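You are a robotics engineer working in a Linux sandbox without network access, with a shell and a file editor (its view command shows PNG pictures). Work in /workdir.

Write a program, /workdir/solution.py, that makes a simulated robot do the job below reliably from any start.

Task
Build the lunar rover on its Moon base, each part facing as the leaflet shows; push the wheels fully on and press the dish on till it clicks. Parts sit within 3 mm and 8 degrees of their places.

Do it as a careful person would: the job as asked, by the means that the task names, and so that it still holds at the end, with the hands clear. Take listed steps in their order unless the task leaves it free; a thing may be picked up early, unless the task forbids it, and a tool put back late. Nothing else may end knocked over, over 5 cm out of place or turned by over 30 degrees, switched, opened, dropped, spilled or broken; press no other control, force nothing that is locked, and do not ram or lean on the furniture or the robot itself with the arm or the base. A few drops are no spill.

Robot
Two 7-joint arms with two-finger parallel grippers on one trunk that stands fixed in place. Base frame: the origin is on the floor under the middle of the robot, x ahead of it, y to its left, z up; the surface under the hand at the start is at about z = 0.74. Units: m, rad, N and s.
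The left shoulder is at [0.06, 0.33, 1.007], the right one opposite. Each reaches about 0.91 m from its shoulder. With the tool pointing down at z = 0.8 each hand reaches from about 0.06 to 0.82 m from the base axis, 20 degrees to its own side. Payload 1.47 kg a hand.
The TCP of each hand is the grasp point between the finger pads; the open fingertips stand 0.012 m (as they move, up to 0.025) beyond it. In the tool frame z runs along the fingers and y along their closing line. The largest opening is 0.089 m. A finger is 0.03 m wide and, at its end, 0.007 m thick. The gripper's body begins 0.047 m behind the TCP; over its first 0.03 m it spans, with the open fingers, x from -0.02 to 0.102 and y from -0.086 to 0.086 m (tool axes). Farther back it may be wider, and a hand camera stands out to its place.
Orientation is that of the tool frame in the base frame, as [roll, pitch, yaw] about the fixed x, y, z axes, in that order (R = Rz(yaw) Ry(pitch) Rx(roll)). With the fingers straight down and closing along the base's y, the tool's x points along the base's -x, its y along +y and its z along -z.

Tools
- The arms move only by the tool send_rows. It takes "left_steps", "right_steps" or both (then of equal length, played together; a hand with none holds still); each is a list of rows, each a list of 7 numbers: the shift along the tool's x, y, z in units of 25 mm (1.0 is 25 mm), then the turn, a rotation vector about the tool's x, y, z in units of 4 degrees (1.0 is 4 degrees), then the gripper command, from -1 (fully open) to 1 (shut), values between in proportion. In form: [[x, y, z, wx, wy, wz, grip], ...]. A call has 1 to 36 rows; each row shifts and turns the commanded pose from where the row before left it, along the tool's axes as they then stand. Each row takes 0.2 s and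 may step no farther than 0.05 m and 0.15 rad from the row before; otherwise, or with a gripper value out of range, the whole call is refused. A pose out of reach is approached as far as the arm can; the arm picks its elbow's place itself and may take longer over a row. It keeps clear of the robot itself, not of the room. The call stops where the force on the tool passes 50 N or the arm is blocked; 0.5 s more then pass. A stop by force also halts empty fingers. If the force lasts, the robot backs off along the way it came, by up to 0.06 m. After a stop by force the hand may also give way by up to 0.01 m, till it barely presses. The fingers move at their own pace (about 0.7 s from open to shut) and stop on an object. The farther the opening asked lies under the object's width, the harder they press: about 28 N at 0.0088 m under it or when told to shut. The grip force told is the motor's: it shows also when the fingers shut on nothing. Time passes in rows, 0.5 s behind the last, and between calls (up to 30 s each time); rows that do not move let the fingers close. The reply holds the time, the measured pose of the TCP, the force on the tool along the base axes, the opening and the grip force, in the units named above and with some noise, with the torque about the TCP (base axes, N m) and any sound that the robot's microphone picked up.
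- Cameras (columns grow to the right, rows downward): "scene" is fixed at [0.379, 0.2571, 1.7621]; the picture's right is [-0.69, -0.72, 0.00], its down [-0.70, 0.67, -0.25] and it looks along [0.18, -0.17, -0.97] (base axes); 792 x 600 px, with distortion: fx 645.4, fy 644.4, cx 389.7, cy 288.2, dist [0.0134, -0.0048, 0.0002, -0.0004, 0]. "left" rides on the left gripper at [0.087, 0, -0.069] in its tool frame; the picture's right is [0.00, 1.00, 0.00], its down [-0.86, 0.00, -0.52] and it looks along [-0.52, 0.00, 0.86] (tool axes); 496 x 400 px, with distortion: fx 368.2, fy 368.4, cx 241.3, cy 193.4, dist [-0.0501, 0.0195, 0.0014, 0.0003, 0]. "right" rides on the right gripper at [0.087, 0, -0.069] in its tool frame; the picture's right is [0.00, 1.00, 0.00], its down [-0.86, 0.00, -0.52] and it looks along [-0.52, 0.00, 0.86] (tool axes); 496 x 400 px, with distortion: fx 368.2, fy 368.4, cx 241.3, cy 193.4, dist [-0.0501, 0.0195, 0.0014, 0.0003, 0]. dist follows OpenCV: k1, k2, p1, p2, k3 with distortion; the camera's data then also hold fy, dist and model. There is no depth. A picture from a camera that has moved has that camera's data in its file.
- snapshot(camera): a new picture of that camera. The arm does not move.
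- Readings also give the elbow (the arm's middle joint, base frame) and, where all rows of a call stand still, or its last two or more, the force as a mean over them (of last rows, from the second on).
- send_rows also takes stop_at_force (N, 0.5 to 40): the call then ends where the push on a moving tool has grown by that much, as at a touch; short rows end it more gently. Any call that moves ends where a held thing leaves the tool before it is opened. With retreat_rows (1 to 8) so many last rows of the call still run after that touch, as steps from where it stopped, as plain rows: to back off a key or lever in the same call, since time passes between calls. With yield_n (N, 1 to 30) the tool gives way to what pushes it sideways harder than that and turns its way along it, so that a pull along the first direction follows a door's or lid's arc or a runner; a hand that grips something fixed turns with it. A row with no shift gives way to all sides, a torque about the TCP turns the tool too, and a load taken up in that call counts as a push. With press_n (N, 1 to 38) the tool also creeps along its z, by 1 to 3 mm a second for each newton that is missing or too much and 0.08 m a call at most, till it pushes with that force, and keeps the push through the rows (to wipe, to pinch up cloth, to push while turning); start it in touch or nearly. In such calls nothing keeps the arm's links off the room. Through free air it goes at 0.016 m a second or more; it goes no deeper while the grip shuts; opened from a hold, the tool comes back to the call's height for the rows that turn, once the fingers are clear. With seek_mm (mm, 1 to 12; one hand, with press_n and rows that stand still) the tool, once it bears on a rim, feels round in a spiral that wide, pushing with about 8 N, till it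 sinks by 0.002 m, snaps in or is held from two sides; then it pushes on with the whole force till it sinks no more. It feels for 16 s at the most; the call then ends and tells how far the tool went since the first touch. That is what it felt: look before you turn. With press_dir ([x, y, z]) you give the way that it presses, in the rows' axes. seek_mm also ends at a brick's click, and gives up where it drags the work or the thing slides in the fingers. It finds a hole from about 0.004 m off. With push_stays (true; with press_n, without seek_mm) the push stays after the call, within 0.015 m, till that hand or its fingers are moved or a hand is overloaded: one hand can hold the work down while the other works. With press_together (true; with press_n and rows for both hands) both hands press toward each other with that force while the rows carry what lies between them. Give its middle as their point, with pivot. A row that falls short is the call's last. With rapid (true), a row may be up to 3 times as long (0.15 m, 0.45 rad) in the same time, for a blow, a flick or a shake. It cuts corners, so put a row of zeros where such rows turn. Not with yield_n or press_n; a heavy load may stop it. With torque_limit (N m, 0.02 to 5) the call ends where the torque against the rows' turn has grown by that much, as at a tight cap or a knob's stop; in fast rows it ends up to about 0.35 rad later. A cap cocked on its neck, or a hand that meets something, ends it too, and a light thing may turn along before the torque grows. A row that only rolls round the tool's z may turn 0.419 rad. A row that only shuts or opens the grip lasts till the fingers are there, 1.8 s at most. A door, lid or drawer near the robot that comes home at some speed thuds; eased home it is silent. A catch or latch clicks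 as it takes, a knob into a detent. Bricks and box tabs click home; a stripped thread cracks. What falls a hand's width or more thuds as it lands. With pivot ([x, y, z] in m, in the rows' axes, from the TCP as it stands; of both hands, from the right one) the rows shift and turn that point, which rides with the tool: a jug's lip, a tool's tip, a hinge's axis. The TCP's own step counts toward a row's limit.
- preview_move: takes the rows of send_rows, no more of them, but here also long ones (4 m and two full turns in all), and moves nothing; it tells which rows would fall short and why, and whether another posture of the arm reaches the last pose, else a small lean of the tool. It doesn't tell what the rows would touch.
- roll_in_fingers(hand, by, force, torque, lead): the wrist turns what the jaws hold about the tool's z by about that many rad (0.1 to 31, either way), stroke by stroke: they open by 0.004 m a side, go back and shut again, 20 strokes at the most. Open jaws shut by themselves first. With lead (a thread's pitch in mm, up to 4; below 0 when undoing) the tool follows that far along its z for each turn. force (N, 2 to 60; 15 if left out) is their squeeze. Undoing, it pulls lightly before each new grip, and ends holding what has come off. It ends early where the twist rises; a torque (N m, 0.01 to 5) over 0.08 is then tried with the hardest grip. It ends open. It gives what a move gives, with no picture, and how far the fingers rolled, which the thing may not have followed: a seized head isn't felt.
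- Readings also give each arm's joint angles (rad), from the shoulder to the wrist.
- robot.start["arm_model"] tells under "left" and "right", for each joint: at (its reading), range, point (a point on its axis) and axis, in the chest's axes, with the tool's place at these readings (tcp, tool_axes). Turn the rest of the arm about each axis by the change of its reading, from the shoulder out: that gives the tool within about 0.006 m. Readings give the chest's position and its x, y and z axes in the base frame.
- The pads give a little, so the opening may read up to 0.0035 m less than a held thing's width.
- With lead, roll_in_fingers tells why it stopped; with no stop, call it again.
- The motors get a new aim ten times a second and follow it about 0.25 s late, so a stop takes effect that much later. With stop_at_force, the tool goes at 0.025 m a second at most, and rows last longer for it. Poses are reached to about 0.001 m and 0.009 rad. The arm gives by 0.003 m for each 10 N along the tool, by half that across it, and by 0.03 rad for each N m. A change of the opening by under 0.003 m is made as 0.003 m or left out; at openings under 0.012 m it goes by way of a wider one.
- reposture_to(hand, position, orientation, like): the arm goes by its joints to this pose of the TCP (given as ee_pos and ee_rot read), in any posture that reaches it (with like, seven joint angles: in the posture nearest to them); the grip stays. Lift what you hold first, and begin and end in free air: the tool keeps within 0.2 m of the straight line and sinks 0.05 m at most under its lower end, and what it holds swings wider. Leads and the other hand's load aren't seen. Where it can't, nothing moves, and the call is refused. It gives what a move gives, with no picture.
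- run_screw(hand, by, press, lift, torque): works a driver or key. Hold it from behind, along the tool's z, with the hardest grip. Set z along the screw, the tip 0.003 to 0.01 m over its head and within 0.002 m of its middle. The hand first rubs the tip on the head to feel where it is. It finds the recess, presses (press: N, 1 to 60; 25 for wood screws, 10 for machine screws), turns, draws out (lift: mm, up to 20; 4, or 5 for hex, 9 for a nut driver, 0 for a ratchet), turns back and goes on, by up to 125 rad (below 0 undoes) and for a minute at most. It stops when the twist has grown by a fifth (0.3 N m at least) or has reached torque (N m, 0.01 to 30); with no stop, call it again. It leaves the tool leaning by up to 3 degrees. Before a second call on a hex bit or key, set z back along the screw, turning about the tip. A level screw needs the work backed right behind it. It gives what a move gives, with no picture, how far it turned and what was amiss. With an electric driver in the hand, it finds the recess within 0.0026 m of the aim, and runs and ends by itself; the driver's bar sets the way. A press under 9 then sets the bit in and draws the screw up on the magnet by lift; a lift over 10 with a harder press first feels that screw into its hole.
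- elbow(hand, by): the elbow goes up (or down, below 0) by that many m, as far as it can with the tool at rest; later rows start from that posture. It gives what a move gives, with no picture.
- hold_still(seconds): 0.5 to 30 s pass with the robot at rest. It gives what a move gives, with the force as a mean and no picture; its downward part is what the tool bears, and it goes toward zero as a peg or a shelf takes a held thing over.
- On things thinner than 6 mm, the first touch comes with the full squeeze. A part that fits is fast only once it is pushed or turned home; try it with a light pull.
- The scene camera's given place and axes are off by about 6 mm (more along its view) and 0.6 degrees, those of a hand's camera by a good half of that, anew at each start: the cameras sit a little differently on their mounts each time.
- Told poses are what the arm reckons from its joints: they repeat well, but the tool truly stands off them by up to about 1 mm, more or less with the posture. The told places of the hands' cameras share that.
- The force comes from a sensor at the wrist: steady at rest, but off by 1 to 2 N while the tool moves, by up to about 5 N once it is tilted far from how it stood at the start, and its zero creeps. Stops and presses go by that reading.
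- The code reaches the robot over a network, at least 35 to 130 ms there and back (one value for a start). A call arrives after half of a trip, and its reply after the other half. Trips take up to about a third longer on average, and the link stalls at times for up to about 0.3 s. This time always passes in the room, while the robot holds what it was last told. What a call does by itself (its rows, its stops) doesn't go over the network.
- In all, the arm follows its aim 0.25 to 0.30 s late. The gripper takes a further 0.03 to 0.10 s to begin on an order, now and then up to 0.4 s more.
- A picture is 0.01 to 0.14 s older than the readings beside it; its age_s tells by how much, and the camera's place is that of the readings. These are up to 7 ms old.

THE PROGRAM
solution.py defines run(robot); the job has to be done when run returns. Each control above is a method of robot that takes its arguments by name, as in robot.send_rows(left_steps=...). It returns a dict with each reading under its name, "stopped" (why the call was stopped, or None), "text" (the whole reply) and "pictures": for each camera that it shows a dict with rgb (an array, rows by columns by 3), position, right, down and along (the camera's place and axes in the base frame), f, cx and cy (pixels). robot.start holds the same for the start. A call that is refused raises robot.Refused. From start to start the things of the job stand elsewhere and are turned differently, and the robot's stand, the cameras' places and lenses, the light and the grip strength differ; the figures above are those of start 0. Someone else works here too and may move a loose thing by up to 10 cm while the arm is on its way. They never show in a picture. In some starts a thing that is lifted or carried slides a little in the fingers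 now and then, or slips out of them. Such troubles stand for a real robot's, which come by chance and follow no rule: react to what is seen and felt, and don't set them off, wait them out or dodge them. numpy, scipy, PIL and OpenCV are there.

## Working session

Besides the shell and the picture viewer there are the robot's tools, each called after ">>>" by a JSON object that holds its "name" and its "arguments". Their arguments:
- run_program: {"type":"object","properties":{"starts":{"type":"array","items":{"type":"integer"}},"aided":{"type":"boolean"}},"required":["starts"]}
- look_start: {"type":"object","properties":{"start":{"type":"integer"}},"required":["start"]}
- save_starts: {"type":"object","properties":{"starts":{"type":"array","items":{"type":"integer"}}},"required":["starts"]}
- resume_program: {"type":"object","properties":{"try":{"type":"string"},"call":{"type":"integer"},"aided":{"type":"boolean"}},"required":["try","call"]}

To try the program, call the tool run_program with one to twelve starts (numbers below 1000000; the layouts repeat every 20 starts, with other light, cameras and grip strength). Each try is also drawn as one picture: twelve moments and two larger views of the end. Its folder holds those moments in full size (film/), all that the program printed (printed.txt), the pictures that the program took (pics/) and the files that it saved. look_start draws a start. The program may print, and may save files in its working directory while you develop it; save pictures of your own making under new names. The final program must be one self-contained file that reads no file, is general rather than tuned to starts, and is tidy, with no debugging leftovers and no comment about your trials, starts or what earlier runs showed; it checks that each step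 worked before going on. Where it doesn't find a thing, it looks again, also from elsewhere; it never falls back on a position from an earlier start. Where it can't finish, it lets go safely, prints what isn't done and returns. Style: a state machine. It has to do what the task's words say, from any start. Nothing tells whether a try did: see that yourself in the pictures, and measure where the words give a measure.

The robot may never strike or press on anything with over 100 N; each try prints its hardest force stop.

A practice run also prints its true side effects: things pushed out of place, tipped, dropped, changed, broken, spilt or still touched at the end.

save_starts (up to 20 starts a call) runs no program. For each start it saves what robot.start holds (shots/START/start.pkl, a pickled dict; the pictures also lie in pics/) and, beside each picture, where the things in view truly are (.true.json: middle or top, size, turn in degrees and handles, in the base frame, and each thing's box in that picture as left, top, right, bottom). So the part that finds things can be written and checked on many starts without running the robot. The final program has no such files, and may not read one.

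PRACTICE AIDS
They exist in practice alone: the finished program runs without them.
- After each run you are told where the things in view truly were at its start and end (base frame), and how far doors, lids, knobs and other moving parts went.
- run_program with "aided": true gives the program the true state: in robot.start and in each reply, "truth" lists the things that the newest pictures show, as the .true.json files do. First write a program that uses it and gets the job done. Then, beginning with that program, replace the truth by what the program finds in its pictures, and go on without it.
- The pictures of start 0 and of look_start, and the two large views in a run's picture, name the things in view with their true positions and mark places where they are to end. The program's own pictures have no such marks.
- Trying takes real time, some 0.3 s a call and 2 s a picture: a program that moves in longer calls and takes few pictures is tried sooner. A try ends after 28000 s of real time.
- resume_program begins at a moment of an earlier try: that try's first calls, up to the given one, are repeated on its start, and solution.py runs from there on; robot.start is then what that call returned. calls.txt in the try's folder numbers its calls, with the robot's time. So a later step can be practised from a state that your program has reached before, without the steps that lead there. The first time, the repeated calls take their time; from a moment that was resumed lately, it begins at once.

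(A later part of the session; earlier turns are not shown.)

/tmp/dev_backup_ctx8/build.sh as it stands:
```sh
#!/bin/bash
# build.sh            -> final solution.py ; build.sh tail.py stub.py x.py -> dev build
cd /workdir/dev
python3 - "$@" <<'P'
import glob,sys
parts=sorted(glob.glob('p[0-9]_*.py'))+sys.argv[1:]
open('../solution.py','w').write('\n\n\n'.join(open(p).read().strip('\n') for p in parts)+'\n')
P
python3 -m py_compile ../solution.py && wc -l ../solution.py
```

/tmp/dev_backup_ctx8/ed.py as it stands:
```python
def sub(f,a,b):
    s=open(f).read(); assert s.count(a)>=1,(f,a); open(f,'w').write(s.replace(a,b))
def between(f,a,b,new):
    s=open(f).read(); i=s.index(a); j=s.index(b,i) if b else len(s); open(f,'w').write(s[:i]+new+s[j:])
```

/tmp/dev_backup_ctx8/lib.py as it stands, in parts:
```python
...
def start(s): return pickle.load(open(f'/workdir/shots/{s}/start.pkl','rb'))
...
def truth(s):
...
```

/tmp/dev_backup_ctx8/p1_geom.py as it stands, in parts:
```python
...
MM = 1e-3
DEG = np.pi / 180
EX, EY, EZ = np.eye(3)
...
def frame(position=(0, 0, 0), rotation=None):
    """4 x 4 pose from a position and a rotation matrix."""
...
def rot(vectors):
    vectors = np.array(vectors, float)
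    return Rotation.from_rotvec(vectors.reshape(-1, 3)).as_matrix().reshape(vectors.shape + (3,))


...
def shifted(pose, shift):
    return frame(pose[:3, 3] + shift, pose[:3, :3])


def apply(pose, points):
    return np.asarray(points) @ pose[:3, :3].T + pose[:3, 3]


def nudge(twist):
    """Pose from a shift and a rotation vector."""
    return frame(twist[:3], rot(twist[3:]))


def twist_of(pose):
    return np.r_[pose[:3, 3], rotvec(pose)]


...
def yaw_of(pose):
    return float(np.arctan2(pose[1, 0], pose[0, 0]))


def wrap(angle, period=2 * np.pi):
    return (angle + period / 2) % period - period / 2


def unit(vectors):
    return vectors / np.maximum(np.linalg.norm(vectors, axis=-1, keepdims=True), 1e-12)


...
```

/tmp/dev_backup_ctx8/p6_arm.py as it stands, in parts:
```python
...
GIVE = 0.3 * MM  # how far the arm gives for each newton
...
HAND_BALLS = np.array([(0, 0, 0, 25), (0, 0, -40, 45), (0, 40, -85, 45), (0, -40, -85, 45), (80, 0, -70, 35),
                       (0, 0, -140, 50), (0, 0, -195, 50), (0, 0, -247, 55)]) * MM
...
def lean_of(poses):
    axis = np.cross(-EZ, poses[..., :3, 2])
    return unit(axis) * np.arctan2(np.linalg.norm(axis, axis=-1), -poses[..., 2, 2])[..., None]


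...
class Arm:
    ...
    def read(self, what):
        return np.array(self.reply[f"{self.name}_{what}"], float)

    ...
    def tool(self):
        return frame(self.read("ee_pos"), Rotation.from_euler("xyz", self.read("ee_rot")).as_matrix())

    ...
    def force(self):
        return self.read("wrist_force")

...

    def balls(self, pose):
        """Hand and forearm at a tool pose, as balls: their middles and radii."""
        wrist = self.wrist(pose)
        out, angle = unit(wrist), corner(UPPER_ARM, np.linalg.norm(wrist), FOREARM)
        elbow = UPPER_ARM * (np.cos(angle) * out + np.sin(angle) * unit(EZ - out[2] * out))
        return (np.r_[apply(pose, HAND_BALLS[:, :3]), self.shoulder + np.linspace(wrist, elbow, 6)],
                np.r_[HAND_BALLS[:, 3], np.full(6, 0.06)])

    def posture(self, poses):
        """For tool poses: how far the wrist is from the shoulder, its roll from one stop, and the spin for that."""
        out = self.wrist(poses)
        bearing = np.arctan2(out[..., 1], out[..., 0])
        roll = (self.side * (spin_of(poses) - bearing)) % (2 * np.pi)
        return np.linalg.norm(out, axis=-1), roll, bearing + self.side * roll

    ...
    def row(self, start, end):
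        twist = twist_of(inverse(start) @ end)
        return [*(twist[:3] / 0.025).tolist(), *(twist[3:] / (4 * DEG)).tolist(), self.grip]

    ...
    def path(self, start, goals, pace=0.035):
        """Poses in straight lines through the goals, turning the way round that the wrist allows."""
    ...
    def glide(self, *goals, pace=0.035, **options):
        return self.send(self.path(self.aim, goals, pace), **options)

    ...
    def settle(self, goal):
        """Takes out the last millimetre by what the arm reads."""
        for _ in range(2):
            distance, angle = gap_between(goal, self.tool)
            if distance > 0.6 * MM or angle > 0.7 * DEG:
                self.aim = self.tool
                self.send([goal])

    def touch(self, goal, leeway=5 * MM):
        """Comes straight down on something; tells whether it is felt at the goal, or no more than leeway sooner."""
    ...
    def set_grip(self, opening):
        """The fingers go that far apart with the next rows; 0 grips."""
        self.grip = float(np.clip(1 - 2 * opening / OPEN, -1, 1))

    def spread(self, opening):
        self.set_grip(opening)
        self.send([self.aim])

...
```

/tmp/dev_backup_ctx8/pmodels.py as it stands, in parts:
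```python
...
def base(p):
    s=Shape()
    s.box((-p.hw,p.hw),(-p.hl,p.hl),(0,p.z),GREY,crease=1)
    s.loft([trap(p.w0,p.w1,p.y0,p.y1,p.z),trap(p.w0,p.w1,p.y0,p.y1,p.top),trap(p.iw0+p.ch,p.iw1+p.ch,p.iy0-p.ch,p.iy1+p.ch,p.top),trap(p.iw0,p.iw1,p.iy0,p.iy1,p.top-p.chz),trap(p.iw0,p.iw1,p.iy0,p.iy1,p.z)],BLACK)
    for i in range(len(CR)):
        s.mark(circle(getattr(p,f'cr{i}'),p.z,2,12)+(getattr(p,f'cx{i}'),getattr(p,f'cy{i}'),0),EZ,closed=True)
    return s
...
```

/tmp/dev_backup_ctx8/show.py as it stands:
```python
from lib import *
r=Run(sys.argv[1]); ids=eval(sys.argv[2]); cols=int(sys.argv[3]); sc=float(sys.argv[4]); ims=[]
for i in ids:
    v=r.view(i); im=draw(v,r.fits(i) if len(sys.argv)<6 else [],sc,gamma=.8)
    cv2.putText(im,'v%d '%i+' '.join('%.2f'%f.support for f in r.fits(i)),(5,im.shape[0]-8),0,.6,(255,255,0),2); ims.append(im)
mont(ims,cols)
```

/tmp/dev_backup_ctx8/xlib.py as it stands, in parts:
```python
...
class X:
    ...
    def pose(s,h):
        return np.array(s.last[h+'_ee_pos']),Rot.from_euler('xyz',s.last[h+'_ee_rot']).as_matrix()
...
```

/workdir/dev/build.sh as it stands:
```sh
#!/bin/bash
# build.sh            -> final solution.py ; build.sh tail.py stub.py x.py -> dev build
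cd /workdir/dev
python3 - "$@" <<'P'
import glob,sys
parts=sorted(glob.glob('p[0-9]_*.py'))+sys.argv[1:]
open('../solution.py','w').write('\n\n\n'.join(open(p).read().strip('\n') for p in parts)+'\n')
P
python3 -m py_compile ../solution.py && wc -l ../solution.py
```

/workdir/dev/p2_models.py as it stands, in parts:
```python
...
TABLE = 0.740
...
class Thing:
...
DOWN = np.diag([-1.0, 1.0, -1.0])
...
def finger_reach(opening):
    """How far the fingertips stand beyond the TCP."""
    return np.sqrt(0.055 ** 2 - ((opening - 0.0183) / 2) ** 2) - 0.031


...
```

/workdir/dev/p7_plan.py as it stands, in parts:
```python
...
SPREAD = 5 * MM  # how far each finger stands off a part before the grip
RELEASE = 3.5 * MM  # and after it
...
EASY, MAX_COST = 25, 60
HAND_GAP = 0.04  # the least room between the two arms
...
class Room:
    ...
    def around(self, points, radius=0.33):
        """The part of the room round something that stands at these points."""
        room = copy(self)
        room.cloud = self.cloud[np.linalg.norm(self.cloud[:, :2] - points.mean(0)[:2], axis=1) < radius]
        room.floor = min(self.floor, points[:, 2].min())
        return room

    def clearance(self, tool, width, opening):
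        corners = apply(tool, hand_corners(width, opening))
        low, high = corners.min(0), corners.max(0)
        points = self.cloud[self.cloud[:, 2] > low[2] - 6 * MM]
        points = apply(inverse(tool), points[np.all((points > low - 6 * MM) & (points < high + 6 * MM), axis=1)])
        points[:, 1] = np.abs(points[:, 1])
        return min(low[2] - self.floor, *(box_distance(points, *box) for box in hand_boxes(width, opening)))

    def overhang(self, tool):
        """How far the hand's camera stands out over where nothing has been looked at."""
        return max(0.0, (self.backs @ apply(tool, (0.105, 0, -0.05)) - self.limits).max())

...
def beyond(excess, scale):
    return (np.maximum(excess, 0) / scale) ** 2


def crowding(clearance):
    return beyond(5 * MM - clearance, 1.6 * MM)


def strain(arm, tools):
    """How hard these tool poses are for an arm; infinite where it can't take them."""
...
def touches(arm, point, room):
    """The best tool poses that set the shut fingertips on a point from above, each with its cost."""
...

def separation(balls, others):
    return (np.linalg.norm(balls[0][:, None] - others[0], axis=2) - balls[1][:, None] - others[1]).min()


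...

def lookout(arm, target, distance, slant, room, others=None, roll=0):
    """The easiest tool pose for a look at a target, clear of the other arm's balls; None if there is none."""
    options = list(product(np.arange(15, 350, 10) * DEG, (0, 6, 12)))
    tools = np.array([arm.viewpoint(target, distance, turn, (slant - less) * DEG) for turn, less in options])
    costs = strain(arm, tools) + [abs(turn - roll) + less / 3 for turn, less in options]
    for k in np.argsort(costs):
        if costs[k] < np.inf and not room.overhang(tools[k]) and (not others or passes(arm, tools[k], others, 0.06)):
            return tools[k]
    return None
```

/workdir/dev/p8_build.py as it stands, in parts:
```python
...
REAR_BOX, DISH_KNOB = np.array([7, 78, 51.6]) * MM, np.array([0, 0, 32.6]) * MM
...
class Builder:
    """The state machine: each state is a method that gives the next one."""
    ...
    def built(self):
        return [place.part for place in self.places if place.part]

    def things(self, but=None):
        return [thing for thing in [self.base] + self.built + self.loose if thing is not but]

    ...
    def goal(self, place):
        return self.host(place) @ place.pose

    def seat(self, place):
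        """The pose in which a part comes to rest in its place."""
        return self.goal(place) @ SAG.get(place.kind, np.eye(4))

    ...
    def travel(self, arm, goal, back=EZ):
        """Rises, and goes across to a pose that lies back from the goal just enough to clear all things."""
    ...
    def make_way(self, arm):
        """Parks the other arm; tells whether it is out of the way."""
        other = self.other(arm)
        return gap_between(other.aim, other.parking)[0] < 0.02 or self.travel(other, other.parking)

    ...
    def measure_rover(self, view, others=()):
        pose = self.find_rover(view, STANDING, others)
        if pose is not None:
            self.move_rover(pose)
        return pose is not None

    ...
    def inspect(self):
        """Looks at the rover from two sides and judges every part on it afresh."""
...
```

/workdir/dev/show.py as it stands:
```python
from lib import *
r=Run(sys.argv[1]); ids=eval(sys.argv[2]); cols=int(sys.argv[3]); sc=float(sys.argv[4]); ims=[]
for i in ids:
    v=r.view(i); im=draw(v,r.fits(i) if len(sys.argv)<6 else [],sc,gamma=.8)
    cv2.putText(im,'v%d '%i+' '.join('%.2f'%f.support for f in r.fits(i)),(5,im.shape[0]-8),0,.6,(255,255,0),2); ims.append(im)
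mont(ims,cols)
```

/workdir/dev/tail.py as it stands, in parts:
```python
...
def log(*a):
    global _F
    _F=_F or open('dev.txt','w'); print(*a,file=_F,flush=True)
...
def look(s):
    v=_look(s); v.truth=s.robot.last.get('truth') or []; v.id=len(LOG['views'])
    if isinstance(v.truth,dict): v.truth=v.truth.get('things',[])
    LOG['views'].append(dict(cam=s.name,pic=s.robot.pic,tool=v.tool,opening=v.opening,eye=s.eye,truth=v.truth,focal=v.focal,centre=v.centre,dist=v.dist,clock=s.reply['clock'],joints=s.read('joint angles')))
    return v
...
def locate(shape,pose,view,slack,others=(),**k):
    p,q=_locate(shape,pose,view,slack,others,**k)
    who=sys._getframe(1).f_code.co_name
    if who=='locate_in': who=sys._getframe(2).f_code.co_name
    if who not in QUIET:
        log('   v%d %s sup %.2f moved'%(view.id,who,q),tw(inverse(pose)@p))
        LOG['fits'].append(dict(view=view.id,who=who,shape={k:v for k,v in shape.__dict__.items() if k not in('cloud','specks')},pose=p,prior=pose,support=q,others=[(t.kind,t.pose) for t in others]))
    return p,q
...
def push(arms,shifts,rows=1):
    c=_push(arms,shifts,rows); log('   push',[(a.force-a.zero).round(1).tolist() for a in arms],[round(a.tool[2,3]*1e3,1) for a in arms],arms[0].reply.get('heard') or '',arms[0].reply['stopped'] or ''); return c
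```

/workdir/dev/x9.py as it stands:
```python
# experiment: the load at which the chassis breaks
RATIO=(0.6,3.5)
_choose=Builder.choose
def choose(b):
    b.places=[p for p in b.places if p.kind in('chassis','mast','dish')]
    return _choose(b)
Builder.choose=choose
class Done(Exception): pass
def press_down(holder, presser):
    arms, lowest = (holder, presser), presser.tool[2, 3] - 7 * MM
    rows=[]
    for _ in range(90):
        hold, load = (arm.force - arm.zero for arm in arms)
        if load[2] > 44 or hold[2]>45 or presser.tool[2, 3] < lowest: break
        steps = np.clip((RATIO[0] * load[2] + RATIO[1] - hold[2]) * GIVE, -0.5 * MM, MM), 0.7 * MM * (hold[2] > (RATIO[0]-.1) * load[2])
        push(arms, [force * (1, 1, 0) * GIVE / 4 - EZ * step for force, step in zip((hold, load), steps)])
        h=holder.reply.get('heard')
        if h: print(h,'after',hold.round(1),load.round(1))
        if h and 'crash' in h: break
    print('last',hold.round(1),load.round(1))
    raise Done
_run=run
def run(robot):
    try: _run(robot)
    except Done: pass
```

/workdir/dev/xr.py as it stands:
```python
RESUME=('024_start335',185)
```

```bash
cd /workdir/dev
cat > x10.py <<'E'
SLANTS=(.5,.14)
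def press_down(holder, presser):
    arms, lowest, level = (holder, presser), presser.tool[2, 3] - 7 * MM, holder.tool[2, 3]
    back = unit((holder.tool - presser.tool)[:3, 3] * (1, 1, 0))
    for _ in range(90):
        hold, load = (arm.force - arm.zero for arm in arms)
        if load[2] > 44 or hold[2]>45 or presser.tool[2, 3] < lowest: break
        risen = holder.tool[2, 3] - level
        steps = np.clip(risen - 0.4 * MM, 0, MM), 0.7 * MM * (risen < 1.2 * MM)
        push(arms, [(force * (1, 1, 0) + slant * force[2] * back) * GIVE / 2 - EZ * step for force, step, slant in zip((hold, load), steps, SLANTS)])
        log('      at',holder.tool[:2,3]*1e3,presser.tool[:2,3]*1e3)
        h=holder.reply.get('heard')
        if h: print(h,'after',hold.round(1),load.round(1))
        if h and 'crash' in h: break
    print('last',hold.round(1),load.round(1),back.round(2))
    raise Done
REAR_BOX=np.array([10,89,51.6])*MM
E
./build.sh tail.py x9.py x10.py xr.py
```

```text
2346 ../solution.py
```

>>> {"name": "resume_program", "arguments": {"try": "024_start335", "call": 185}}

```text
start 335: the program ran to its end; ended at 284 s after 43 calls; force stops 0; side effects: rv dish on the floor; rv chassis broken; picture: runs/030_start335/film.png
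truly, at the start (base frame, m): moon base middle [0.525, 0.037, 0.756], turned -104.0 degrees; rover chassis middle [0.519, 0.368, 0.77], turned 85.0 degrees; rover wheel middle [0.452, -0.148, 0.77], turned -112.0 degrees; orange fender middle [0.541, -0.16, 0.758], turned -95.0 degrees; rover wheel middle [0.447, -0.198, 0.77], turned -112.0 degrees; orange fender middle [0.534, -0.232, 0.758], turned -95.0 degrees; rover wheel middle [0.442, -0.248, 0.77], turned -112.0 degrees; orange fender middle [0.636, -0.169, 0.758], turned -95.0 degrees; rover wheel middle [0.438, -0.298, 0.77], turned -112.0 degrees; orange fender middle [0.629, -0.241, 0.758], turned -95.0 degrees; blue rover seat middle [0.535, 0.237, 0.767], turned -86.0 degrees; blue rover seat middle [0.599, 0.242, 0.767], turned -86.0 degrees; black console middle [0.475, 0.235, 0.764], turned -86.0 degrees; gold camera middle [0.664, 0.247, 0.763], turned -86.0 degrees; antenna mast middle [0.631, -0.319, 0.777], turned -95.0 degrees; gold dish antenna middle [0.537, -0.308, 0.761], turned -95.0 degrees
truly, at the end (base frame, m): moon base middle [0.525, 0.037, 0.756], turned -104.0 degrees; rover chassis middle [-8.46, 8.249, -59.974], turned -104.0 degrees; rover wheel middle [0.452, -0.148, 0.77], turned -88.0 degrees; orange fender middle [0.541, -0.16, 0.758], turned -95.0 degrees; rover wheel middle [0.447, -0.198, 0.77], turned -88.0 degrees; orange fender middle [0.534, -0.232, 0.758], turned -95.0 degrees; rover wheel middle [0.442, -0.248, 0.77], turned -88.0 degrees; orange fender middle [0.636, -0.169, 0.758], turned -95.0 degrees; rover wheel middle [0.438, -0.298, 0.77], turned -88.0 degrees; blue rover seat middle [0.535, 0.237, 0.767], turned -86.0 degrees; blue rover seat middle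 [0.599, 0.242, 0.767], turned -86.0 degrees; black console middle [0.475, 0.235, 0.764], turned -86.0 degrees; gold camera middle [0.664, 0.247, 0.763], turned -86.0 degrees; antenna mast middle [0.206, -0.029, 0.099], turned 24.0 degrees; gold dish antenna middle [0.189, -0.042, 0.063], turned 82.0 degrees; cream rover tray middle [0.539, -0.232, 0.755], turned -95.0 degrees
snap, crash, thud after [-3.   1.   8.4] [-1.8  0.5 23.6]
last [-3.   1.   8.4] [-1.8  0.5 23.6] [ 0.92 -0.39 -0.  ]
real 65 s, calls 228, pics 2
```

```bash
cd /workdir/runs; grep -E "push|   at" 030*/dev.txt | sed 's/np.float64//g;s/push//' | paste - - | tr -s ' ' | cut -c1-140 | awk 'NR%2==0'
```

```text
 [[-0.1, 0.2, 0.8], [-0.2, 0.3, 3.8]] [(833.0), (907.0)] 	 at [608. 10.4] [430. 86.5]
 [[-0.5, 0.1, 1.2], [-0.4, 0.6, 5.0]] [(833.2), (906.8)] 	 at [608. 10.3] [430.7 86.2]
 [[-0.4, 0.9, 2.2], [-0.5, 0.3, 7.4]] [(832.9), (906.9)] 	 at [608.4 9.8] [430.5 86.6]
 [[-0.6, 1.0, 2.9], [-0.8, 0.3, 10.1]] [(833.2), (906.8)] 	 at [608.3 9.9] [430.9 86.2]
 [[-0.8, 0.5, 3.6], [-1.2, 0.6, 11.5]] [(833.2), (906.8)] 	 at [608.3 10.1] [431.1 86.1]
 [[-1.9, 0.2, 4.6], [-0.8, 0.8, 13.0]] [(832.3), (906.9)] 	 at [609. 10.7] [431.5 85.3]
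 [[-1.7, 0.6, 5.0], [-1.5, 0.8, 15.8]] [(832.7), (906.9)] 	 at [609. 10.9] [432.4 85.1]
 [[-2.0, 0.8, 5.6], [-1.8, 0.9, 17.5]] [(833.4), (906.7)] 	 at [608.9 11.2] [432.7 85.3]
 [[-2.7, 0.7, 6.7], [-1.9, 1.0, 20.2]] [(833.4), (906.8)] 	 at [609. 11.5] [433.7 84.6]
 [[-3.0, 1.0, 7.0], [-2.4, 0.8, 21.7]] [(833.1), (906.9)] 	 at [609.1 11.2] [434. 84.4]
 [[-2.9, 1.2, 8.1], [-2.0, 0.5, 23.1]] [(832.9), (906.9)] 	 at [609.1 11.2] [434.2 83.4]
 [[-0.1, -0.2, 0.0], [0.3, -0.1, -0.1]] [(827.4), (889.7)] snap, crash, thud 	 at [609.9 9.3] [431.4 86.3]
```

```bash
cd /workdir/dev
sed -n 1,226p p7_plan.py
```

```text
# ---------------------------------------------------------------- grips and their planning

# Where each part can be held: closing axis, middle of the grip (mm), width (mm), and a cost.
HOLDS = {
    "chassis": [(EX, (0, -6, 30), 84.8, 0)],
    "wheel": [(EY, (0, 0, 0), 53.4, 0), (EX, (0, 0, 20), 17.2, 4)],
    "fender": [(EX, (12.8, 0, 26.5), 40.4, 0), (EY, (-1, 0, 23), 21.8, 1)],
    "seat": [(EY, (0, 14.2, 40), 5.6, 0), (EY, (0, 0.2, 14.2), 33.4, 1), (EX, (0, 14, 36), 33.4, 2)],
    "console": [(EY, (0, 0, 34), 15.6, 0), (EX, (0, 0, 34), 27.5, 0.5)],
    "camera": [(EX, (0, 2, 32), 15.4, 0), (EY, (0, -3.5, 30), 34.4, 2)],
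    "mast": [(EY, (0, 0, 28), 11.8, 0), (EY, (0, 0, 56.5), 16, 3)],
    "dish": [(EY, (0, 0, 29), 12, 0), (EY, (0, 0, 19.5), 54, 12)],
}
# Holds for parts that have fallen over.
SPARE_HOLDS = {
    "chassis": [(EX, (0, y, 30), 84.8, 3) for y in (-40, 30)],
    "wheel": [(EY, (4, 0, 0), 53.4, 2)],
    "fender": [(EY, (x, 0, 12.3), 56, 4) for x in (14, 27)] + [(EZ, (2, 0, 14.15), 28.3, 3), (EY, (-1, 0, 6), 21.8, 3)],
    "seat": [hold for s in (-1, 1) for hold in ((EX, (0, 10 * s, 14), 33.4, 3), (EY, (10 * s, 14.2, 38), 5.6, 2),
                                                (EY, (9 * s, 0.2, 14.2), 33.4, 3))],
    "console": [hold for s in (-1, 1) for hold in ((EX, (0, 4 * s, 35), 27.5, 2), (EY, (8 * s, 0, 35), 15.6, 2),
                                                   (EX, (0, 4 * s, 6), 23.7, 3), (EY, (6 * s, 0, 6), 15.8, 3))],
    "camera": [(EY, (x, -3.5, 30), 34.4, 3) for x in (-3, 3)] + [(EX, (0, y, 33), 15.4, 2) for y in (-5, 9)]
              + [(axis, (0, 0, 4), 17.9, 3) for axis in (EX, EY)],
    "mast": [(EY, (0, 0, 44), 11.8, 1), (EY, (0, 0, 6), 19, 3)],
    "dish": [(EY, (0, 0, 5), 17.8, 3)],
}
SPREAD = 5 * MM  # how far each finger stands off a part before the grip
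RELEASE = 3.5 * MM  # and after it
MAX_STRETCH = 0.63
EASY, MAX_COST = 25, 60
HAND_GAP = 0.04  # the least room between the two arms


@dataclass(eq=False)
class Grip:
    """The tool's pose in a part's axes, the width held, and how poor a grip that is."""
    pose: np.ndarray
    width: float
    cost: float

    def opening(self, gap):
        return min(max(self.width + 2 * gap, 0.014), OPEN)


def box_distance(points, low, high):
    return np.linalg.norm(np.maximum(np.maximum(low - points, points - high), 0), axis=1).min(initial=1.0)


@lru_cache(64)
def hand_boxes(width, opening):
    """The room that the hand takes while it comes in open and shuts: boxes in the tool's axes, for y > 0."""
    tip, inner, outer = finger_reach(width) + MM, width / 2, opening / 2
    return np.array([[(-0.016, inner, -0.050), (0.016, outer + 0.008, tip)],
                     [(-0.009, inner, -0.050), (0.009, outer + 0.016, tip - 0.012)],
                     [(-0.020, inner, -0.050), (0.020, outer + 0.038, tip - 0.045)],
                     [(-0.048, 0, -0.300), (0.045, 0.075, -0.042)],
                     [(0.045, 0, -0.300), (0.106, 0.025, -0.046)]])


@lru_cache(64)
def hand_corners(width, opening):
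    boxes = hand_boxes(width, opening)
    corners = np.concatenate([boxes[:, ends, (0, 1, 2)] for ends in product((0, 1), repeat=3)])
    return np.r_[corners, corners * (1, -1, 1)]


@lru_cache(None)
def grips(kind, spare):
    """All the ways to hold a part: the fingers leant about the closing axis, shifted, deep or shallow."""
    found, holds = [], HOLDS[kind] + SPARE_HOLDS[kind] * spare
    for (axis, middle, width, cost), sign, lean in product(holds, (1, -1), np.arange(-180, 180, 10)):
        closing, width = sign * axis, width * MM
        along = rot(closing * lean * DEG) @ (EX if axis is EZ else -EZ)
        axes = np.array([np.cross(closing, along), closing, along]).T
        local = (SHAPES[kind].cloud - np.array(middle) * MM) @ axes
        wider = local[np.abs(local[:, 1]) > width / 2 + 0.6 * MM] / MM
        for depth, shift in product((4, 7, 10, 13), (0, -7, 7, -11, 11)):
            if local[:, 2].min() / MM < depth - 62 and kind != "chassis":
                continue
            if np.any((np.abs(wider[:, 0] - shift) < 17) & (np.abs(wider[:, 2] - depth + 18) < 20)):
                continue
            tcp = np.array(middle) * MM + axes @ (shift * MM, 0, depth * MM - finger_reach(width))
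            weakness = max(0, 10 - depth) ** 2 / 12 + shift ** 2 / 70
            found.append(Grip(frame(tcp, axes), width, cost + weakness))
    return found


class Room:
    """What the hand must keep clear of: the things seen, the table, whatever stands behind them, and failed grips."""

    def __init__(self, things, extent, failures=()):
        self.failures = failures
        self.cloud = np.concatenate([np.zeros((0, 3))] + [thing.cloud for thing in things])
        self.backs = np.array([(np.cos(angle), np.sin(angle), -0.55) for angle in (0, 15 * DEG)])
        self.limits = (extent[:, :2] @ self.backs[:, :2].T).max(0) + 0.025 + self.backs[:, 2] * TABLE
        self.floor = FLOORS[1]

    def around(self, points, radius=0.33):
        """The part of the room round something that stands at these points."""
        room = copy(self)
        room.cloud = self.cloud[np.linalg.norm(self.cloud[:, :2] - points.mean(0)[:2], axis=1) < radius]
        room.floor = min(self.floor, points[:, 2].min())
        return room

    def clearance(self, tool, width, opening):
        corners = apply(tool, hand_corners(width, opening))
        low, high = corners.min(0), corners.max(0)
        points = self.cloud[self.cloud[:, 2] > low[2] - 6 * MM]
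        points = apply(inverse(tool), points[np.all((points > low - 6 * MM) & (points < high + 6 * MM), axis=1)])
        points[:, 1] = np.abs(points[:, 1])
        return min(low[2] - self.floor, *(box_distance(points, *box) for box in hand_boxes(width, opening)))

    def overhang(self, tool):
        """How far the hand's camera stands out over where nothing has been looked at."""
        return max(0.0, (self.backs @ apply(tool, (0.105, 0, -0.05)) - self.limits).max())

    def misgivings(self, tools):
        """The cost of setting the fingertips where they have failed before."""
        cost = 0.0
        for failure in self.failures:
            gaps = np.linalg.norm((tools - failure)[..., :3, :] @ (0, 0, 0.02, 1), axis=-1)
            cost += 15 * np.exp(-beyond(gaps, 0.01)) * (tools[..., :3, 1] @ failure[:3, 1]) ** 4
        return cost

    def top_along(self, start, end, radius):
        """The height of the tallest thing within radius of a line."""
        way, points = (end - start)[:2], self.cloud[:, :2] - start[:2]
        share = np.clip(points @ way / max(way @ way, 1e-9), 0, 1)
        near = np.linalg.norm(points - share[:, None] * way, axis=1) < radius
        return self.cloud[near, 2].max(initial=TABLE + 0.03)


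def beyond(excess, scale):
    return (np.maximum(excess, 0) / scale) ** 2


def crowding(clearance):
    return beyond(5 * MM - clearance, 1.6 * MM)


def strain(arm, tools):
    """How hard these tool poses are for an arm; infinite where it can't take them."""
    lean = np.arccos(np.clip(-tools[..., 2, 2], -1, 1)) / DEG
    cost = np.full(lean.shape, np.inf)
    upright = lean < 62
    if upright.any():
        tools, lean = tools[upright], lean[upright]
        stretch, roll, _ = arm.posture(tools)
        from_stop = np.minimum(roll, 2 * np.pi - roll) / DEG
        radius = np.linalg.norm(arm.wrist(tools)[:, :2], axis=1)
        x, y = np.moveaxis(tools[:, :2, :3] @ HAND_BALLS[:, :3].T + tools[:, :2, 3:], 1, 0)
        backed = tools.copy()  # where a leaning hand comes in from
        backed[:, :2, 3] += 0.1 * tools[:, :2, 2] / tools[:, 2:3, 2]
        possible = ((np.maximum(stretch, np.linalg.norm(arm.wrist(backed), axis=1)) < MAX_STRETCH) & (radius > 0.17)
                    & ((y * arm.side).min(1) > -0.24) & (y.min(1) > -0.51))
        cost[upright] = np.where(possible, 0, np.inf) + (
            lean / 10 + beyond(lean, 25) + beyond(lean - 50, 5) + beyond(stretch - 0.59, 0.02)
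            + beyond(0.26 - radius, 0.02) + beyond(0.27 - x.min(1), 0.015)
            + beyond(25 - from_stop, 12) + beyond(8 - from_stop, 3))
    return cost


class Site:
    """One end of a move: the poses that a part has or may take there, and what they cost with each grip."""

    def __init__(self, arm, kind, pose, room, gap, options, watch=None):
        self.room, self.gap, self.options = room.around(Thing(kind, pose).cloud), gap, options
        self.poses = pose @ symmetries(kind)
        self.tools = self.poses @ np.array([grip.pose for grip in options])[:, None]
        corners = np.array([hand_corners(grip.width, grip.opening(gap)).T for grip in options])
        lowest = (self.tools[..., 2, :3] @ corners).min(-1) + self.tools[..., 2, 3]
        self.costs = np.full(lowest.shape, np.inf)
        self.costs[lowest > self.room.floor + MM] = strain(arm, self.tools[lowest > self.room.floor + MM])
        self.costs += room.misgivings(self.tools)
        if watch is not None:  # the camera should look at the chassis, not past it
            seen = apply(inverse(watch), self.tools[..., :3, 3] + 0.05 * self.tools[..., :3, 0])[..., :2]
            past = np.linalg.norm(np.maximum(np.abs(seen + (0, 0.007)) - (0.025, 0.08), 0), axis=-1)
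            slant = np.arccos(np.clip(-self.tools[..., 2, :3] @ MOUNT[:3, 2], -1, 1)) / DEG
            self.costs += np.minimum(beyond(past, 0.03), 9) + beyond(slant - 58, 4)
        self.bounds, self.chosen = (self.costs + crowding(lowest - self.room.floor)).min(1), {}

    def best(self, index):
        """The least cost of a grip here, and the part's pose for it."""
        if index not in self.chosen:
            grip, least, pose = self.options[index], MAX_COST, None
            for k in np.argsort(self.costs[index]):
                if self.costs[index, k] >= least:
                    break
                tool = self.tools[index, k]
                clear = self.room.clearance(tool, grip.width, grip.opening(self.gap))
                cost = self.costs[index, k] + crowding(clear) + self.room.overhang(tool) / 0.004
                if clear > MM and cost < least:
                    least, pose = cost, self.poses[k]
            self.bounds[index], self.chosen[index] = np.inf if pose is None else least, pose
        return self.bounds[index], self.chosen[index]

    def usable(self):
        return any(self.best(index)[0] < EASY for index in np.argsort(self.bounds))


@dataclass(eq=False)
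class Move:
    """A part taken by one arm with one grip from one pose to another."""
    arm: Arm
    thing: Thing
    grip: Grip
    start: np.ndarray
    end: np.ndarray
    cost: float


def best_move(sources, targets, limit=MAX_COST):
    """The cheapest move from one of the sources (arm, part and site) to that arm's target site, or None."""
    move, limit = None, min(limit, MAX_COST)
    for arm, thing, source in sources:
        own, target = np.array([grip.cost for grip in source.options]), targets[arm]
        bounds = own + source.bounds + target.bounds
        for index in np.argsort(bounds):
            if bounds[index] >= limit:
                break
            picking, start = source.best(index)
            if own[index] + picking + target.bounds[index] < limit:
                placing, end = target.best(index)
                if own[index] + picking + placing < limit:
                    limit = own[index] + picking + placing
```

```bash
cd /workdir/dev; cp -r /workdir/dev /tmp/dev_backup_ctx9; python3 - <<'E'
from ed import *
sub('p7_plan.py',"""                     [(-0.048, 0, -0.300), (0.045, 0.075, -0.042)],
""","""                     [(-0.023, 0, -0.300), (0.045, 0.075, -0.042)],
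                     [(-0.048, 0, -0.300), (0.045, 0.075, -0.072)],
""")
sub('p7_plan.py','''        """How far the hand's camera stands out over where nothing has been looked at."""
        return max(0.0, (self.backs @ apply(tool, (0.105, 0, -0.05)) - self.limits).max())
''','''        """How far the hand's camera or the wrist stands out over where nothing has been looked at."""
        camera, wrist = apply(tool, np.array([(0.105, 0, -0.05), (0, 0, -0.247)])) @ self.backs.T - self.limits
        return max(0.0, *camera, *wrist + 0.07)
''')
between('p7_plan.py','def separation(','def lookout(','''def braces(arm, mast, room):
    """The tool poses that grip the mast from the side, between its foot and its collar, each with its cost."""
    room, found = room.around(mast.cloud), []
    room.floor = TABLE + 0.025  # the pegs in the trays
    for spin, lean in product(range(0, 360, 10), (50, 55, 60)):
        axes = rot(EZ * spin * DEG) @ DOWN @ rot(-EY * lean * DEG)
        tool = frame(apply(mast.pose, EZ * (19 + lean / 5) * MM) + axes[:, 2] * (4 * MM - finger_reach(SHAFT)), axes)
        clear = room.clearance(tool, SHAFT, SHAFT + 2 * SPREAD)
        cost = strain(arm, tool[None])[0] + room.overhang(tool) / 0.004 + crowding(clear)
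        if cost < MAX_COST and clear > MM:
            found.append((cost, tool))
    return found


def separation(balls, others):
    return (np.linalg.norm(balls[0][:, None] - others[0], axis=2) - balls[1][:, None] - others[1]).min()


def passes(arm, goal, others, gap, shut=False):
    """Whether an arm keeps that gap to the other arm's balls all the way from its parking place to a goal."""
    return all(separation(arm.balls(pose, shut), others) > gap for pose in arm.path(arm.parking, [goal]))


def best_pair(arms, options):
    """The cheapest way for two arms to take one of their options each, one after the other: its cost and the poses."""
    options = [[(cost, tool, arm.balls(tool, True)) for cost, tool in own] for arm, own in zip(arms, options)]
    pairs = [(one[0] + other[0] + beyond(0.07 - gap, 0.012), one, other) for one, other in product(*options)
             if (gap := separation(one[2], other[2])) > HAND_GAP]
    for cost, one, other in sorted(pairs, key=lambda pair: pair[0])[:1500]:
        if passes(arms[1], shifted(other[1], EZ * 0.03), one[2], HAND_GAP, True):
            return cost, np.array([one[1], other[1]])
    return np.inf, None


''')
sub('p7_plan.py',"HAND_GAP = 0.04  # the least room between the two arms\n","HAND_GAP = 0.04  # the least room between the two arms\nSHAFT = 11.8 * MM  # the mast's width\n")
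sub('p6_arm.py','''    def balls(self, pose):
        """Hand and forearm at a tool pose, as balls: their middles and radii."""''','''    def balls(self, pose, shut=False):
        """Hand and forearm at a tool pose, as balls: their middles and radii."""''')
sub('p6_arm.py',"np.r_[HAND_BALLS[:, 3], np.full(6, 0.06)])","np.r_[HAND_BALLS[:2, 3] - 0.02 * shut, HAND_BALLS[2:, 3], np.full(6, 0.06)])")
E
python3 --version; sed -n 1,40p t_plan2.py; cat > t_brace.py <<'E'
from lib import *
class R:
    def __init__(s,k): s.start=start(k)
for s in (eval(sys.argv[1]) if len(sys.argv)>1 else range(20)):
    b=Builder(R(s)); T=truth(s); b.extent=np.concatenate([t.cloud for t in T])
    b.base.pose=[t for t in T if t.kind=='base'][0].pose
    if len(sys.argv)>2: b.base.pose=shifted(b.base.pose,np.array(eval(sys.argv[2])))
    for p in b.places: p.part=Thing(p.kind,b.seat(p)); p.done=True
    mast,dish=b.built[-2:]; t0=time.time(); out=[]
    for arms in (b.arms,b.arms[::-1]):
        B=braces(arms[0],mast,b.room(mast)); P=touches(arms[1],apply(dish.pose,DISH_KNOB),b.room())
        c,tools=best_pair(arms,[B,P])
        if tools is None: out.append('%s: none (%d,%d)'%(arms[0].name,len(B),len(P))); continue
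        h,p=tools
        out.append('%s: %.0f lean %.0f az %.0f (chassis %.0f) roll %.0f clr %.1f | presser lean %.0f sep %.0f'%(arms[0].name,c,np.linalg.norm(lean_of(h))/DEG,np.arctan2(-h[1,2],-h[0,2])/DEG,wrap(np.arctan2(-h[1,2],-h[0,2])-yaw_of(b.base.pose))/DEG,arms[0].posture(h)[1]/DEG,b.room(mast).clearance(h,SHAFT,SHAFT+.01)*1e3,np.linalg.norm(lean_of(p))/DEG,separation(arms[0].balls(h,1),arms[1].balls(p,1))*1e3))
    print(s,' || '.join(out),'%.0fs'%(time.time()-t0),flush=True)
E
python3 t_brace.py
```

```text
Python 3.13.15
from lib import *
class R: pass
for s in map(int,sys.argv[1:]):
    r=R(); r.start=start(s); T=truth(s); b=Builder(r); t0=time.time()
    base=[t for t in T if t.kind=='base']
    if not base: print(s,'no base'); continue
    b.base=base[0]; b.extent=np.concatenate([t.cloud for t in T]); b.loose=[t for t in T if t.kind!='base']; out=[]
    while True:
        pl=next((p for p in b.places if not p.done),None)
        if not pl: break
        alike=[p for p in b.places if p.kind==pl.kind and not p.done]; things=[t for t in b.loose if t.kind==pl.kind]
        if not things: pl.part=Thing(pl.kind,b.goal(pl)); pl.done=True; out.append(pl.kind[:3]+':--'); continue
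        m,pl=max([(best_move(b.sources(things),b.targets(p)),p) for p in alike],key=lambda x:x[0].cost if x[0] else -1)
        if m:
            th=m.thing; out.append('%s:%s%.0f'%(pl.kind[:3],m.arm.name[0],m.cost))
            if pl.kind=='chassis':
                w=b.other(m.arm); tool=shifted(m.end,EZ*.0185)@m.grip.pose
                lk=lookout(w,b.base.middle,.40,45,b.room(),m.arm.balls(tool)); out.append('watch:%s'%(None if lk is None else '%.0f'%strain(w,lk[None])[0]))
        else: th=things[0]; out.append(pl.kind[:3]+':NONE')
        th.pose=b.goal(pl); b.loose.remove(th); pl.part=th; pl.done=True
    pts=[apply(b.built[0].pose,REAR_BOX),apply(b.built[-1].pose,DISH_KNOB)]
    res=[(best_pair(a,pts,b.room()),a) for a in (b.arms,b.arms[::-1])]
    (c,tools),a=min(res,key=lambda x:x[0][0])
    lk=[lookout(x,b.base.middle+EZ*.04,.3,42,b.room(),roll=70*DEG) for x in b.arms]
    print(s,(b.base.pose[:2,3]*1e3).round(),'%.0f'%(yaw_of(b.base.pose)/DEG),' '.join(out),'| press %.0f'%c,a[0].name[0],'| insp',[l is not None for l in lk],'%.0fs'%(time.time()-t0),flush=True)
0 left: 22 lean 55 az 70 (chassis -114) roll 240 clr 2.6 | presser lean 20 sep 41 || right: none (0,120) 1s
1 left: 18 lean 55 az -180 (chassis -75) roll 42 clr 2.7 | presser lean 10 sep 46 || right: 18 lean 55 az -180 (chassis -75) roll 59 clr 2.7 | presser lean 10 sep 46 1s
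2 left: none (0,120) || right: 19 lean 55 az -80 (chassis -93) roll 270 clr 2.6 | presser lean 10 sep 46 1s
3 left: 69 lean 55 az -150 (chassis -54) roll 88 clr 1.1 | presser lean 30 sep 42 || right: 51 lean 55 az -150 (chassis -54) roll 38 clr 1.1 | presser lean 10 sep 42 1s
4 left: 19 lean 55 az -180 (chassis -78) roll 37 clr 2.6 | presser lean 10 sep 46 || right: 19 lean 55 az -180 (chassis -78) roll 60 clr 2.6 | presser lean 10 sep 46 1s
5 left: none (0,16) || right: none (0,68) 1s
6 left: none (0,120) || right: none (0,120) 1s
7 left: none (0,90) || right: none (0,84) 1s
8 left: none (0,80) || right: none (0,120) 1s
9 left: 21 lean 55 az 120 (chassis -88) roll 308 clr 2.6 | presser lean 10 sep 40 || right: none (1,120) 1s
10 left: none (0,120) || right: none (0,120) 1s
11 left: none (0,120) || right: none (0,120) 1s
12 left: none (0,120) || right: 24 lean 55 az -90 (chassis -147) roll 277 clr 1.1 | presser lean 10 sep 42 1s
13 left: 29 lean 55 az -150 (chassis -69) roll 98 clr 2.7 | presser lean 10 sep 42 || right: 25 lean 55 az -140 (chassis -59) roll 7 clr 1.9 | presser lean 10 sep 46 1s
14 left: none (0,120) || right: none (0,120) 1s
15 left: 26 lean 55 az 110 (chassis -146) roll 304 clr 1.1 | presser lean 10 sep 42 || right: 19 lean 55 az 140 (chassis -116) roll 112 clr 2.6 | presser lean 10 sep 46 1s
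16 left: 23 lean 55 az -150 (chassis -64) roll 99 clr 2.6 | presser lean 10 sep 42 || right: 25 lean 55 az 150 (chassis -124) roll 97 clr 1.8 | presser lean 10 sep 42 1s
17 left: 19 lean 55 az -160 (chassis -96) roll 76 clr 2.6 | presser lean 10 sep 46 || right: 19 lean 55 az -180 (chassis -116) roll 46 clr 2.6 | presser lean 10 sep 46 1s
18 left: 26 lean 55 az -150 (chassis -72) roll 98 clr 2.6 | presser lean 10 sep 42 || right: 24 lean 55 az -140 (chassis -62) roll 4 clr 2.6 | presser lean 10 sep 46 1s
19 left: none (0,120) || right: none (0,120) 1s
```

```bash
cd /workdir/dev; cat > x10.py <<'E'
def servo(arms,goals):
    reply = arms[0].robot.send_rows(**{f"{arm.name}_steps": [arm.row(arm.tool, goal)] for arm, goal in zip(arms, goals)})
    for arm in arms:
        arm.reply = reply; arm.aim = arm.tool
    log('   push',[(a.force-a.zero).round(1).tolist() for a in arms],[(a.tool[:3,3]*1e3).round(1).tolist() for a in arms],arms[0].read('wrist_torque'),arms[0].opening,reply.get('heard') or '',reply['stopped'] or '')
    return reply.get('heard')
def press(b):
    chassis,mast,dish=b.built[0],*b.built[-2:]
    _,tools,arms=min(((*best_pair(arms,[braces(arms[0],mast,b.room(mast)),touches(arms[1],apply(dish.pose,DISH_KNOB),b.room())]),arms) for arms in (b.arms,b.arms[::-1])),key=lambda o:o[0])
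    holder,presser=arms; tools=inverse(chassis.pose)@tools; print(holder.name,'holds')
    b.make_way(holder)
    holder.set_grip(SHAFT+2*SPREAD)
    off=chassis.pose@tools[0]@frame(-EZ*.05)
    print(b.travel(holder,off), b.measure_rover(holder.look()))
    off=chassis.pose@tools[0]@frame(-EZ*.05)
    print(holder.glide(off,pace=.01,stop_at_force=4)); v=holder.look(); print(b.measure_rover(v))
    p,q=locate(mast.shape,mast.pose,v,(1,1,.5,1,1,1),b.things(mast),reach=8)
    tool=chassis.pose@tools[0]; holder.zero=holder.force
    print(holder.glide(tool@frame(-EZ*.05),tool,pace=.004,stop_at_force=4)); holder.settle(tool); holder.look(); print(holder.force-holder.zero)
    holder.spread(0); holder.look(); print(holder.opening,holder.force-holder.zero)
    presser.set_grip(0)
    print(b.travel(presser,chassis.pose@tools[1]),b.measure_rover(presser.look()),presser.touch(chassis.pose@tools[1]))
    level=shifted(holder.tool,EZ*MM); lowest=presser.tool[2,3]-7*MM; step=.7*MM
    for _ in range(90):
        load=presser.force-presser.zero
        if step>0 and (load[2]>LIMIT or presser.tool[2,3]<lowest): step=-1.5*MM
        if step<0 and load[2]<.5: break
        h=servo(arms,[holder.tool@nudge(.6*twist_of(inverse(holder.tool)@level)),shifted(presser.tool,load*(1,1,0)*GIVE/2-EZ*step)])
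        if h: print(h,load)
    presser.glide(shifted(presser.tool,EZ*.03)); b.travel(presser,presser.parking)
    holder.glide(tool); holder.spread(SHAFT+2*RELEASE); holder.glide(tool@frame(-EZ*.06),pace=.01); holder.look(); b.travel(holder,holder.parking)
    b.inspect()
    raise Done
LIMIT=33
Builder.press=press
E
./build.sh tail.py x9.py x10.py xr.py
```

```text
2380 ../solution.py
```

>>> {"name": "resume_program", "arguments": {"try": "024_start335", "call": 185}}

```text
start 335: the program ran to its end; ended at 360 s after 115 calls; force stops 0; side effects: none; picture: runs/031_start335/film.png
truly, at the start (base frame, m): moon base middle [0.525, 0.037, 0.756], turned -104.0 degrees; rover chassis middle [0.519, 0.368, 0.77], turned 85.0 degrees; rover wheel middle [0.452, -0.148, 0.77], turned -112.0 degrees; orange fender middle [0.541, -0.16, 0.758], turned -95.0 degrees; rover wheel middle [0.447, -0.198, 0.77], turned -112.0 degrees; orange fender middle [0.534, -0.232, 0.758], turned -95.0 degrees; rover wheel middle [0.442, -0.248, 0.77], turned -112.0 degrees; orange fender middle [0.636, -0.169, 0.758], turned -95.0 degrees; rover wheel middle [0.438, -0.298, 0.77], turned -112.0 degrees; orange fender middle [0.629, -0.241, 0.758], turned -95.0 degrees; blue rover seat middle [0.535, 0.237, 0.767], turned -86.0 degrees; blue rover seat middle [0.599, 0.242, 0.767], turned -86.0 degrees; black console middle [0.475, 0.235, 0.764], turned -86.0 degrees; gold camera middle [0.664, 0.247, 0.763], turned -86.0 degrees; antenna mast middle [0.631, -0.319, 0.777], turned -95.0 degrees; gold dish antenna middle [0.537, -0.308, 0.761], turned -95.0 degrees
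truly, at the end (base frame, m): moon base middle [0.525, 0.038, 0.756], turned -104.0 degrees; rover chassis middle [0.518, 0.039, 0.782], turned -104.0 degrees; rover wheel middle [0.452, -0.148, 0.77], turned -88.0 degrees; orange fender middle [0.541, -0.16, 0.758], turned -95.0 degrees; rover wheel middle [0.447, -0.198, 0.77], turned -88.0 degrees; orange fender middle [0.534, -0.232, 0.758], turned -95.0 degrees; rover wheel middle [0.442, -0.248, 0.77], turned -88.0 degrees; orange fender middle [0.636, -0.169, 0.758], turned -95.0 degrees; rover wheel middle [0.438, -0.298, 0.77], turned -88.0 degrees; orange fender middle [0.629, -0.241, 0.758], turned -95.0 degrees; blue rover seat middle [0.535, 0.237, 0.767], turned -86.0 degrees; blue rover seat middle [0.599, 0.242, 0.767], turned -86.0 degrees; black console middle [0.475, 0.235, 0.764], turned -86.0 degrees; gold camera middle [0.664, 0.247, 0.763], turned -86.0 degrees; antenna mast middle [0.431, 0.085, 0.823], turned -151.0 degrees; gold dish antenna middle [0.431, 0.085, 0.865], turned 158.0 degrees
right holds
True False
True
True
True
[0.1 0.3 0.4]
0.0119 [0. 0. 0.]
True True True
snap [-1.4  0.2 24.7]
real 161 s, calls 300, pics 8
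```

```bash
cd /workdir/runs; cat 031*/dev.txt | sed 's/np.float64//g;s/push//' | tr -s ' ' | cut -c1-170 | awk '/^ \[\[/{n++; if(n%3!=0 && !/snap|crash/) next} {print}'; cd ../dev; python3 show.py 031 "range(6)" 3 1.1
```

```text
#185 t234 r0 PRESS dish 
 v0 find_rover sup 0.00 moved [0. 0. 0.] [ 0. 0. -0.]
 v1 find_rover sup 0.62 moved [-1.8 -0.9 0.4] [ 0. -0.1 -0.1]
 v1 press sup 0.57 moved [0.2 0. 0.4] [-0.1 0.1 0.1]
 v4 find_rover sup 0.69 moved [ 0.1 -0. -0. ] [0. 0.1 0.1]
 #210 t267 l 4 {'stop_at_force': 2} [0.4284, 0.0979, 0.9095] F [-0.4, 0.6, 1.5] o 0.0 stopped in row 4 (left hand): force 
 [[1.2, -0.2, -4.0], [-1.5, 0.3, 5.4]] [[433.2, 70.3, 830.9], [428.7, 97.8, 909.7]] [ 0. 0.06 -0.04] 0.0119 
 [[1.8, -0.3, -7.8], [-1.9, 0.4, 9.4]] [[433.3, 71.0, 831.2], [428.9, 96.7, 910.1]] [-0.05 0.1 0. ] 0.0119 
 [[1.4, -0.3, -10.9], [-1.8, 0.5, 12.2]] [[433.2, 70.2, 831.5], [428.3, 96.5, 910.3]] [-0.13 0.05 -0.08] 0.0119 
 [[1.3, -0.9, -13.5], [-1.3, 0.7, 15.1]] [[432.7, 70.5, 831.1], [428.3, 96.6, 909.5]] [-0.16 0.02 -0.05] 0.0119 
 [[0.8, -1.4, -15.0], [-1.4, 1.0, 17.2]] [[432.9, 71.2, 830.8], [428.4, 96.8, 909.1]] [-0.1 0.06 -0.02] 0.0119 
 [[0.7, -0.7, -17.9], [-0.8, 0.2, 20.1]] [[433.0, 70.6, 831.0], [428.9, 95.9, 909.2]] [-0.22 0.01 -0.01] 0.0119 
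 [[1.1, 0.5, -20.5], [-1.9, -0.3, 23.0]] [[432.9, 70.6, 831.0], [428.4, 95.8, 908.1]] [-0.28 0.06 -0.03] 0.0119 
 [[0.9, -0.5, -22.7], [-1.4, 0.2, 24.7]] [[432.9, 70.5, 830.9], [428.2, 95.8, 907.8]] [-0.24 0.01 -0.03] 0.0119 
 #235 t288 l 1 [0.428, 0.096, 0.9071] F [-2.1, 1.1, 25.8] o 0.0 {'heard': 'snap'}
 [[1.1, -1.0, -22.9], [-2.1, 1.0, 25.7]] [[432.9, 70.7, 830.9], [428.0, 96.0, 907.1]] [-0.26 0.08 0.01] 0.0119 snap 
 [[1.7, -1.3, -24.8], [-2.9, 1.2, 27.4]] [[433.1, 70.5, 831.1], [427.9, 95.6, 907.2]] [-0.27 0.08 -0.03] 0.0119 
 [[1.3, -0.9, -27.7], [-1.6, 0.6, 29.9]] [[432.7, 70.5, 830.9], [427.3, 95.8, 906.8]] [-0.36 0.01 0.02] 0.0119 
 [[0.6, -1.2, -29.5], [-2.0, 1.2, 33.0]] [[432.9, 70.4, 831.0], [427.5, 95.3, 906.7]] [-0.28 0.07 0.02] 0.0119 
 [[-0.2, -1.3, -29.3], [-0.1, -0.6, 30.2]] [[433.1, 70.9, 832.3], [427.0, 95.4, 907.8]] [-0.38 -0.06 0.03] 0.0119 
 [[-2.3, -3.2, -24.6], [1.5, 0.3, 23.7]] [[433.1, 71.0, 833.3], [426.8, 96.2, 908.4]] [-0.33 -0.12 0.05] 0.0119 
 [[-4.0, -3.6, -17.2], [2.6, -0.3, 16.9]] [[433.5, 71.4, 833.4], [427.4, 97.5, 908.6]] [-0.3 -0.13 0.11] 0.0119 
 [[-4.1, -2.7, -10.5], [3.0, -0.3, 9.9]] [[433.1, 71.7, 833.6], [426.9, 98.6, 909.0]] [-0.18 -0.15 0.09] 0.0119 
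 [[-4.4, -1.6, -3.6], [1.5, -0.7, 4.2]] [[433.5, 71.9, 833.8], [426.5, 99.4, 909.3]] [-0.06 0.05 0.12] 0.0119 
 SHORT right [ 9.1 -0.1 -1.1] [0.5 0.8 0.5] [0.01 0.302 0.468 2.239 1.274 0.806 0.833] 189
right_finger_force: 0.0
right_joint angles: [0.01, 0.302, 0.468, 2.239, 1.274, 0.806, 0.833]
right_elbow: [0.192, -0.305, 1.2731]
right joints allow a turn about the tool's z of: [2.094, -3.84]
chest position: [-0.0001, -0.0, 1.007]
chest axes: [[1.0, 0.0, 0.0], [0.0, 1.0, 0.0], [0.0, 0.0, 1.0]]
 v6 find_rover sup 0.75 moved [ 1.6 -0.6 -0.1] [-0.3 -0.2 0.1]
 v7 find_rover sup 0.67 moved [-0.1 -1.8 -2. ] [-0. 0.1 0.2]
 judge mast short -0.1 aside 0.1 turn 0.4 sup 0.62
 judge dish short 0.9 aside 1.1 turn 0.8 sup 0.55
```

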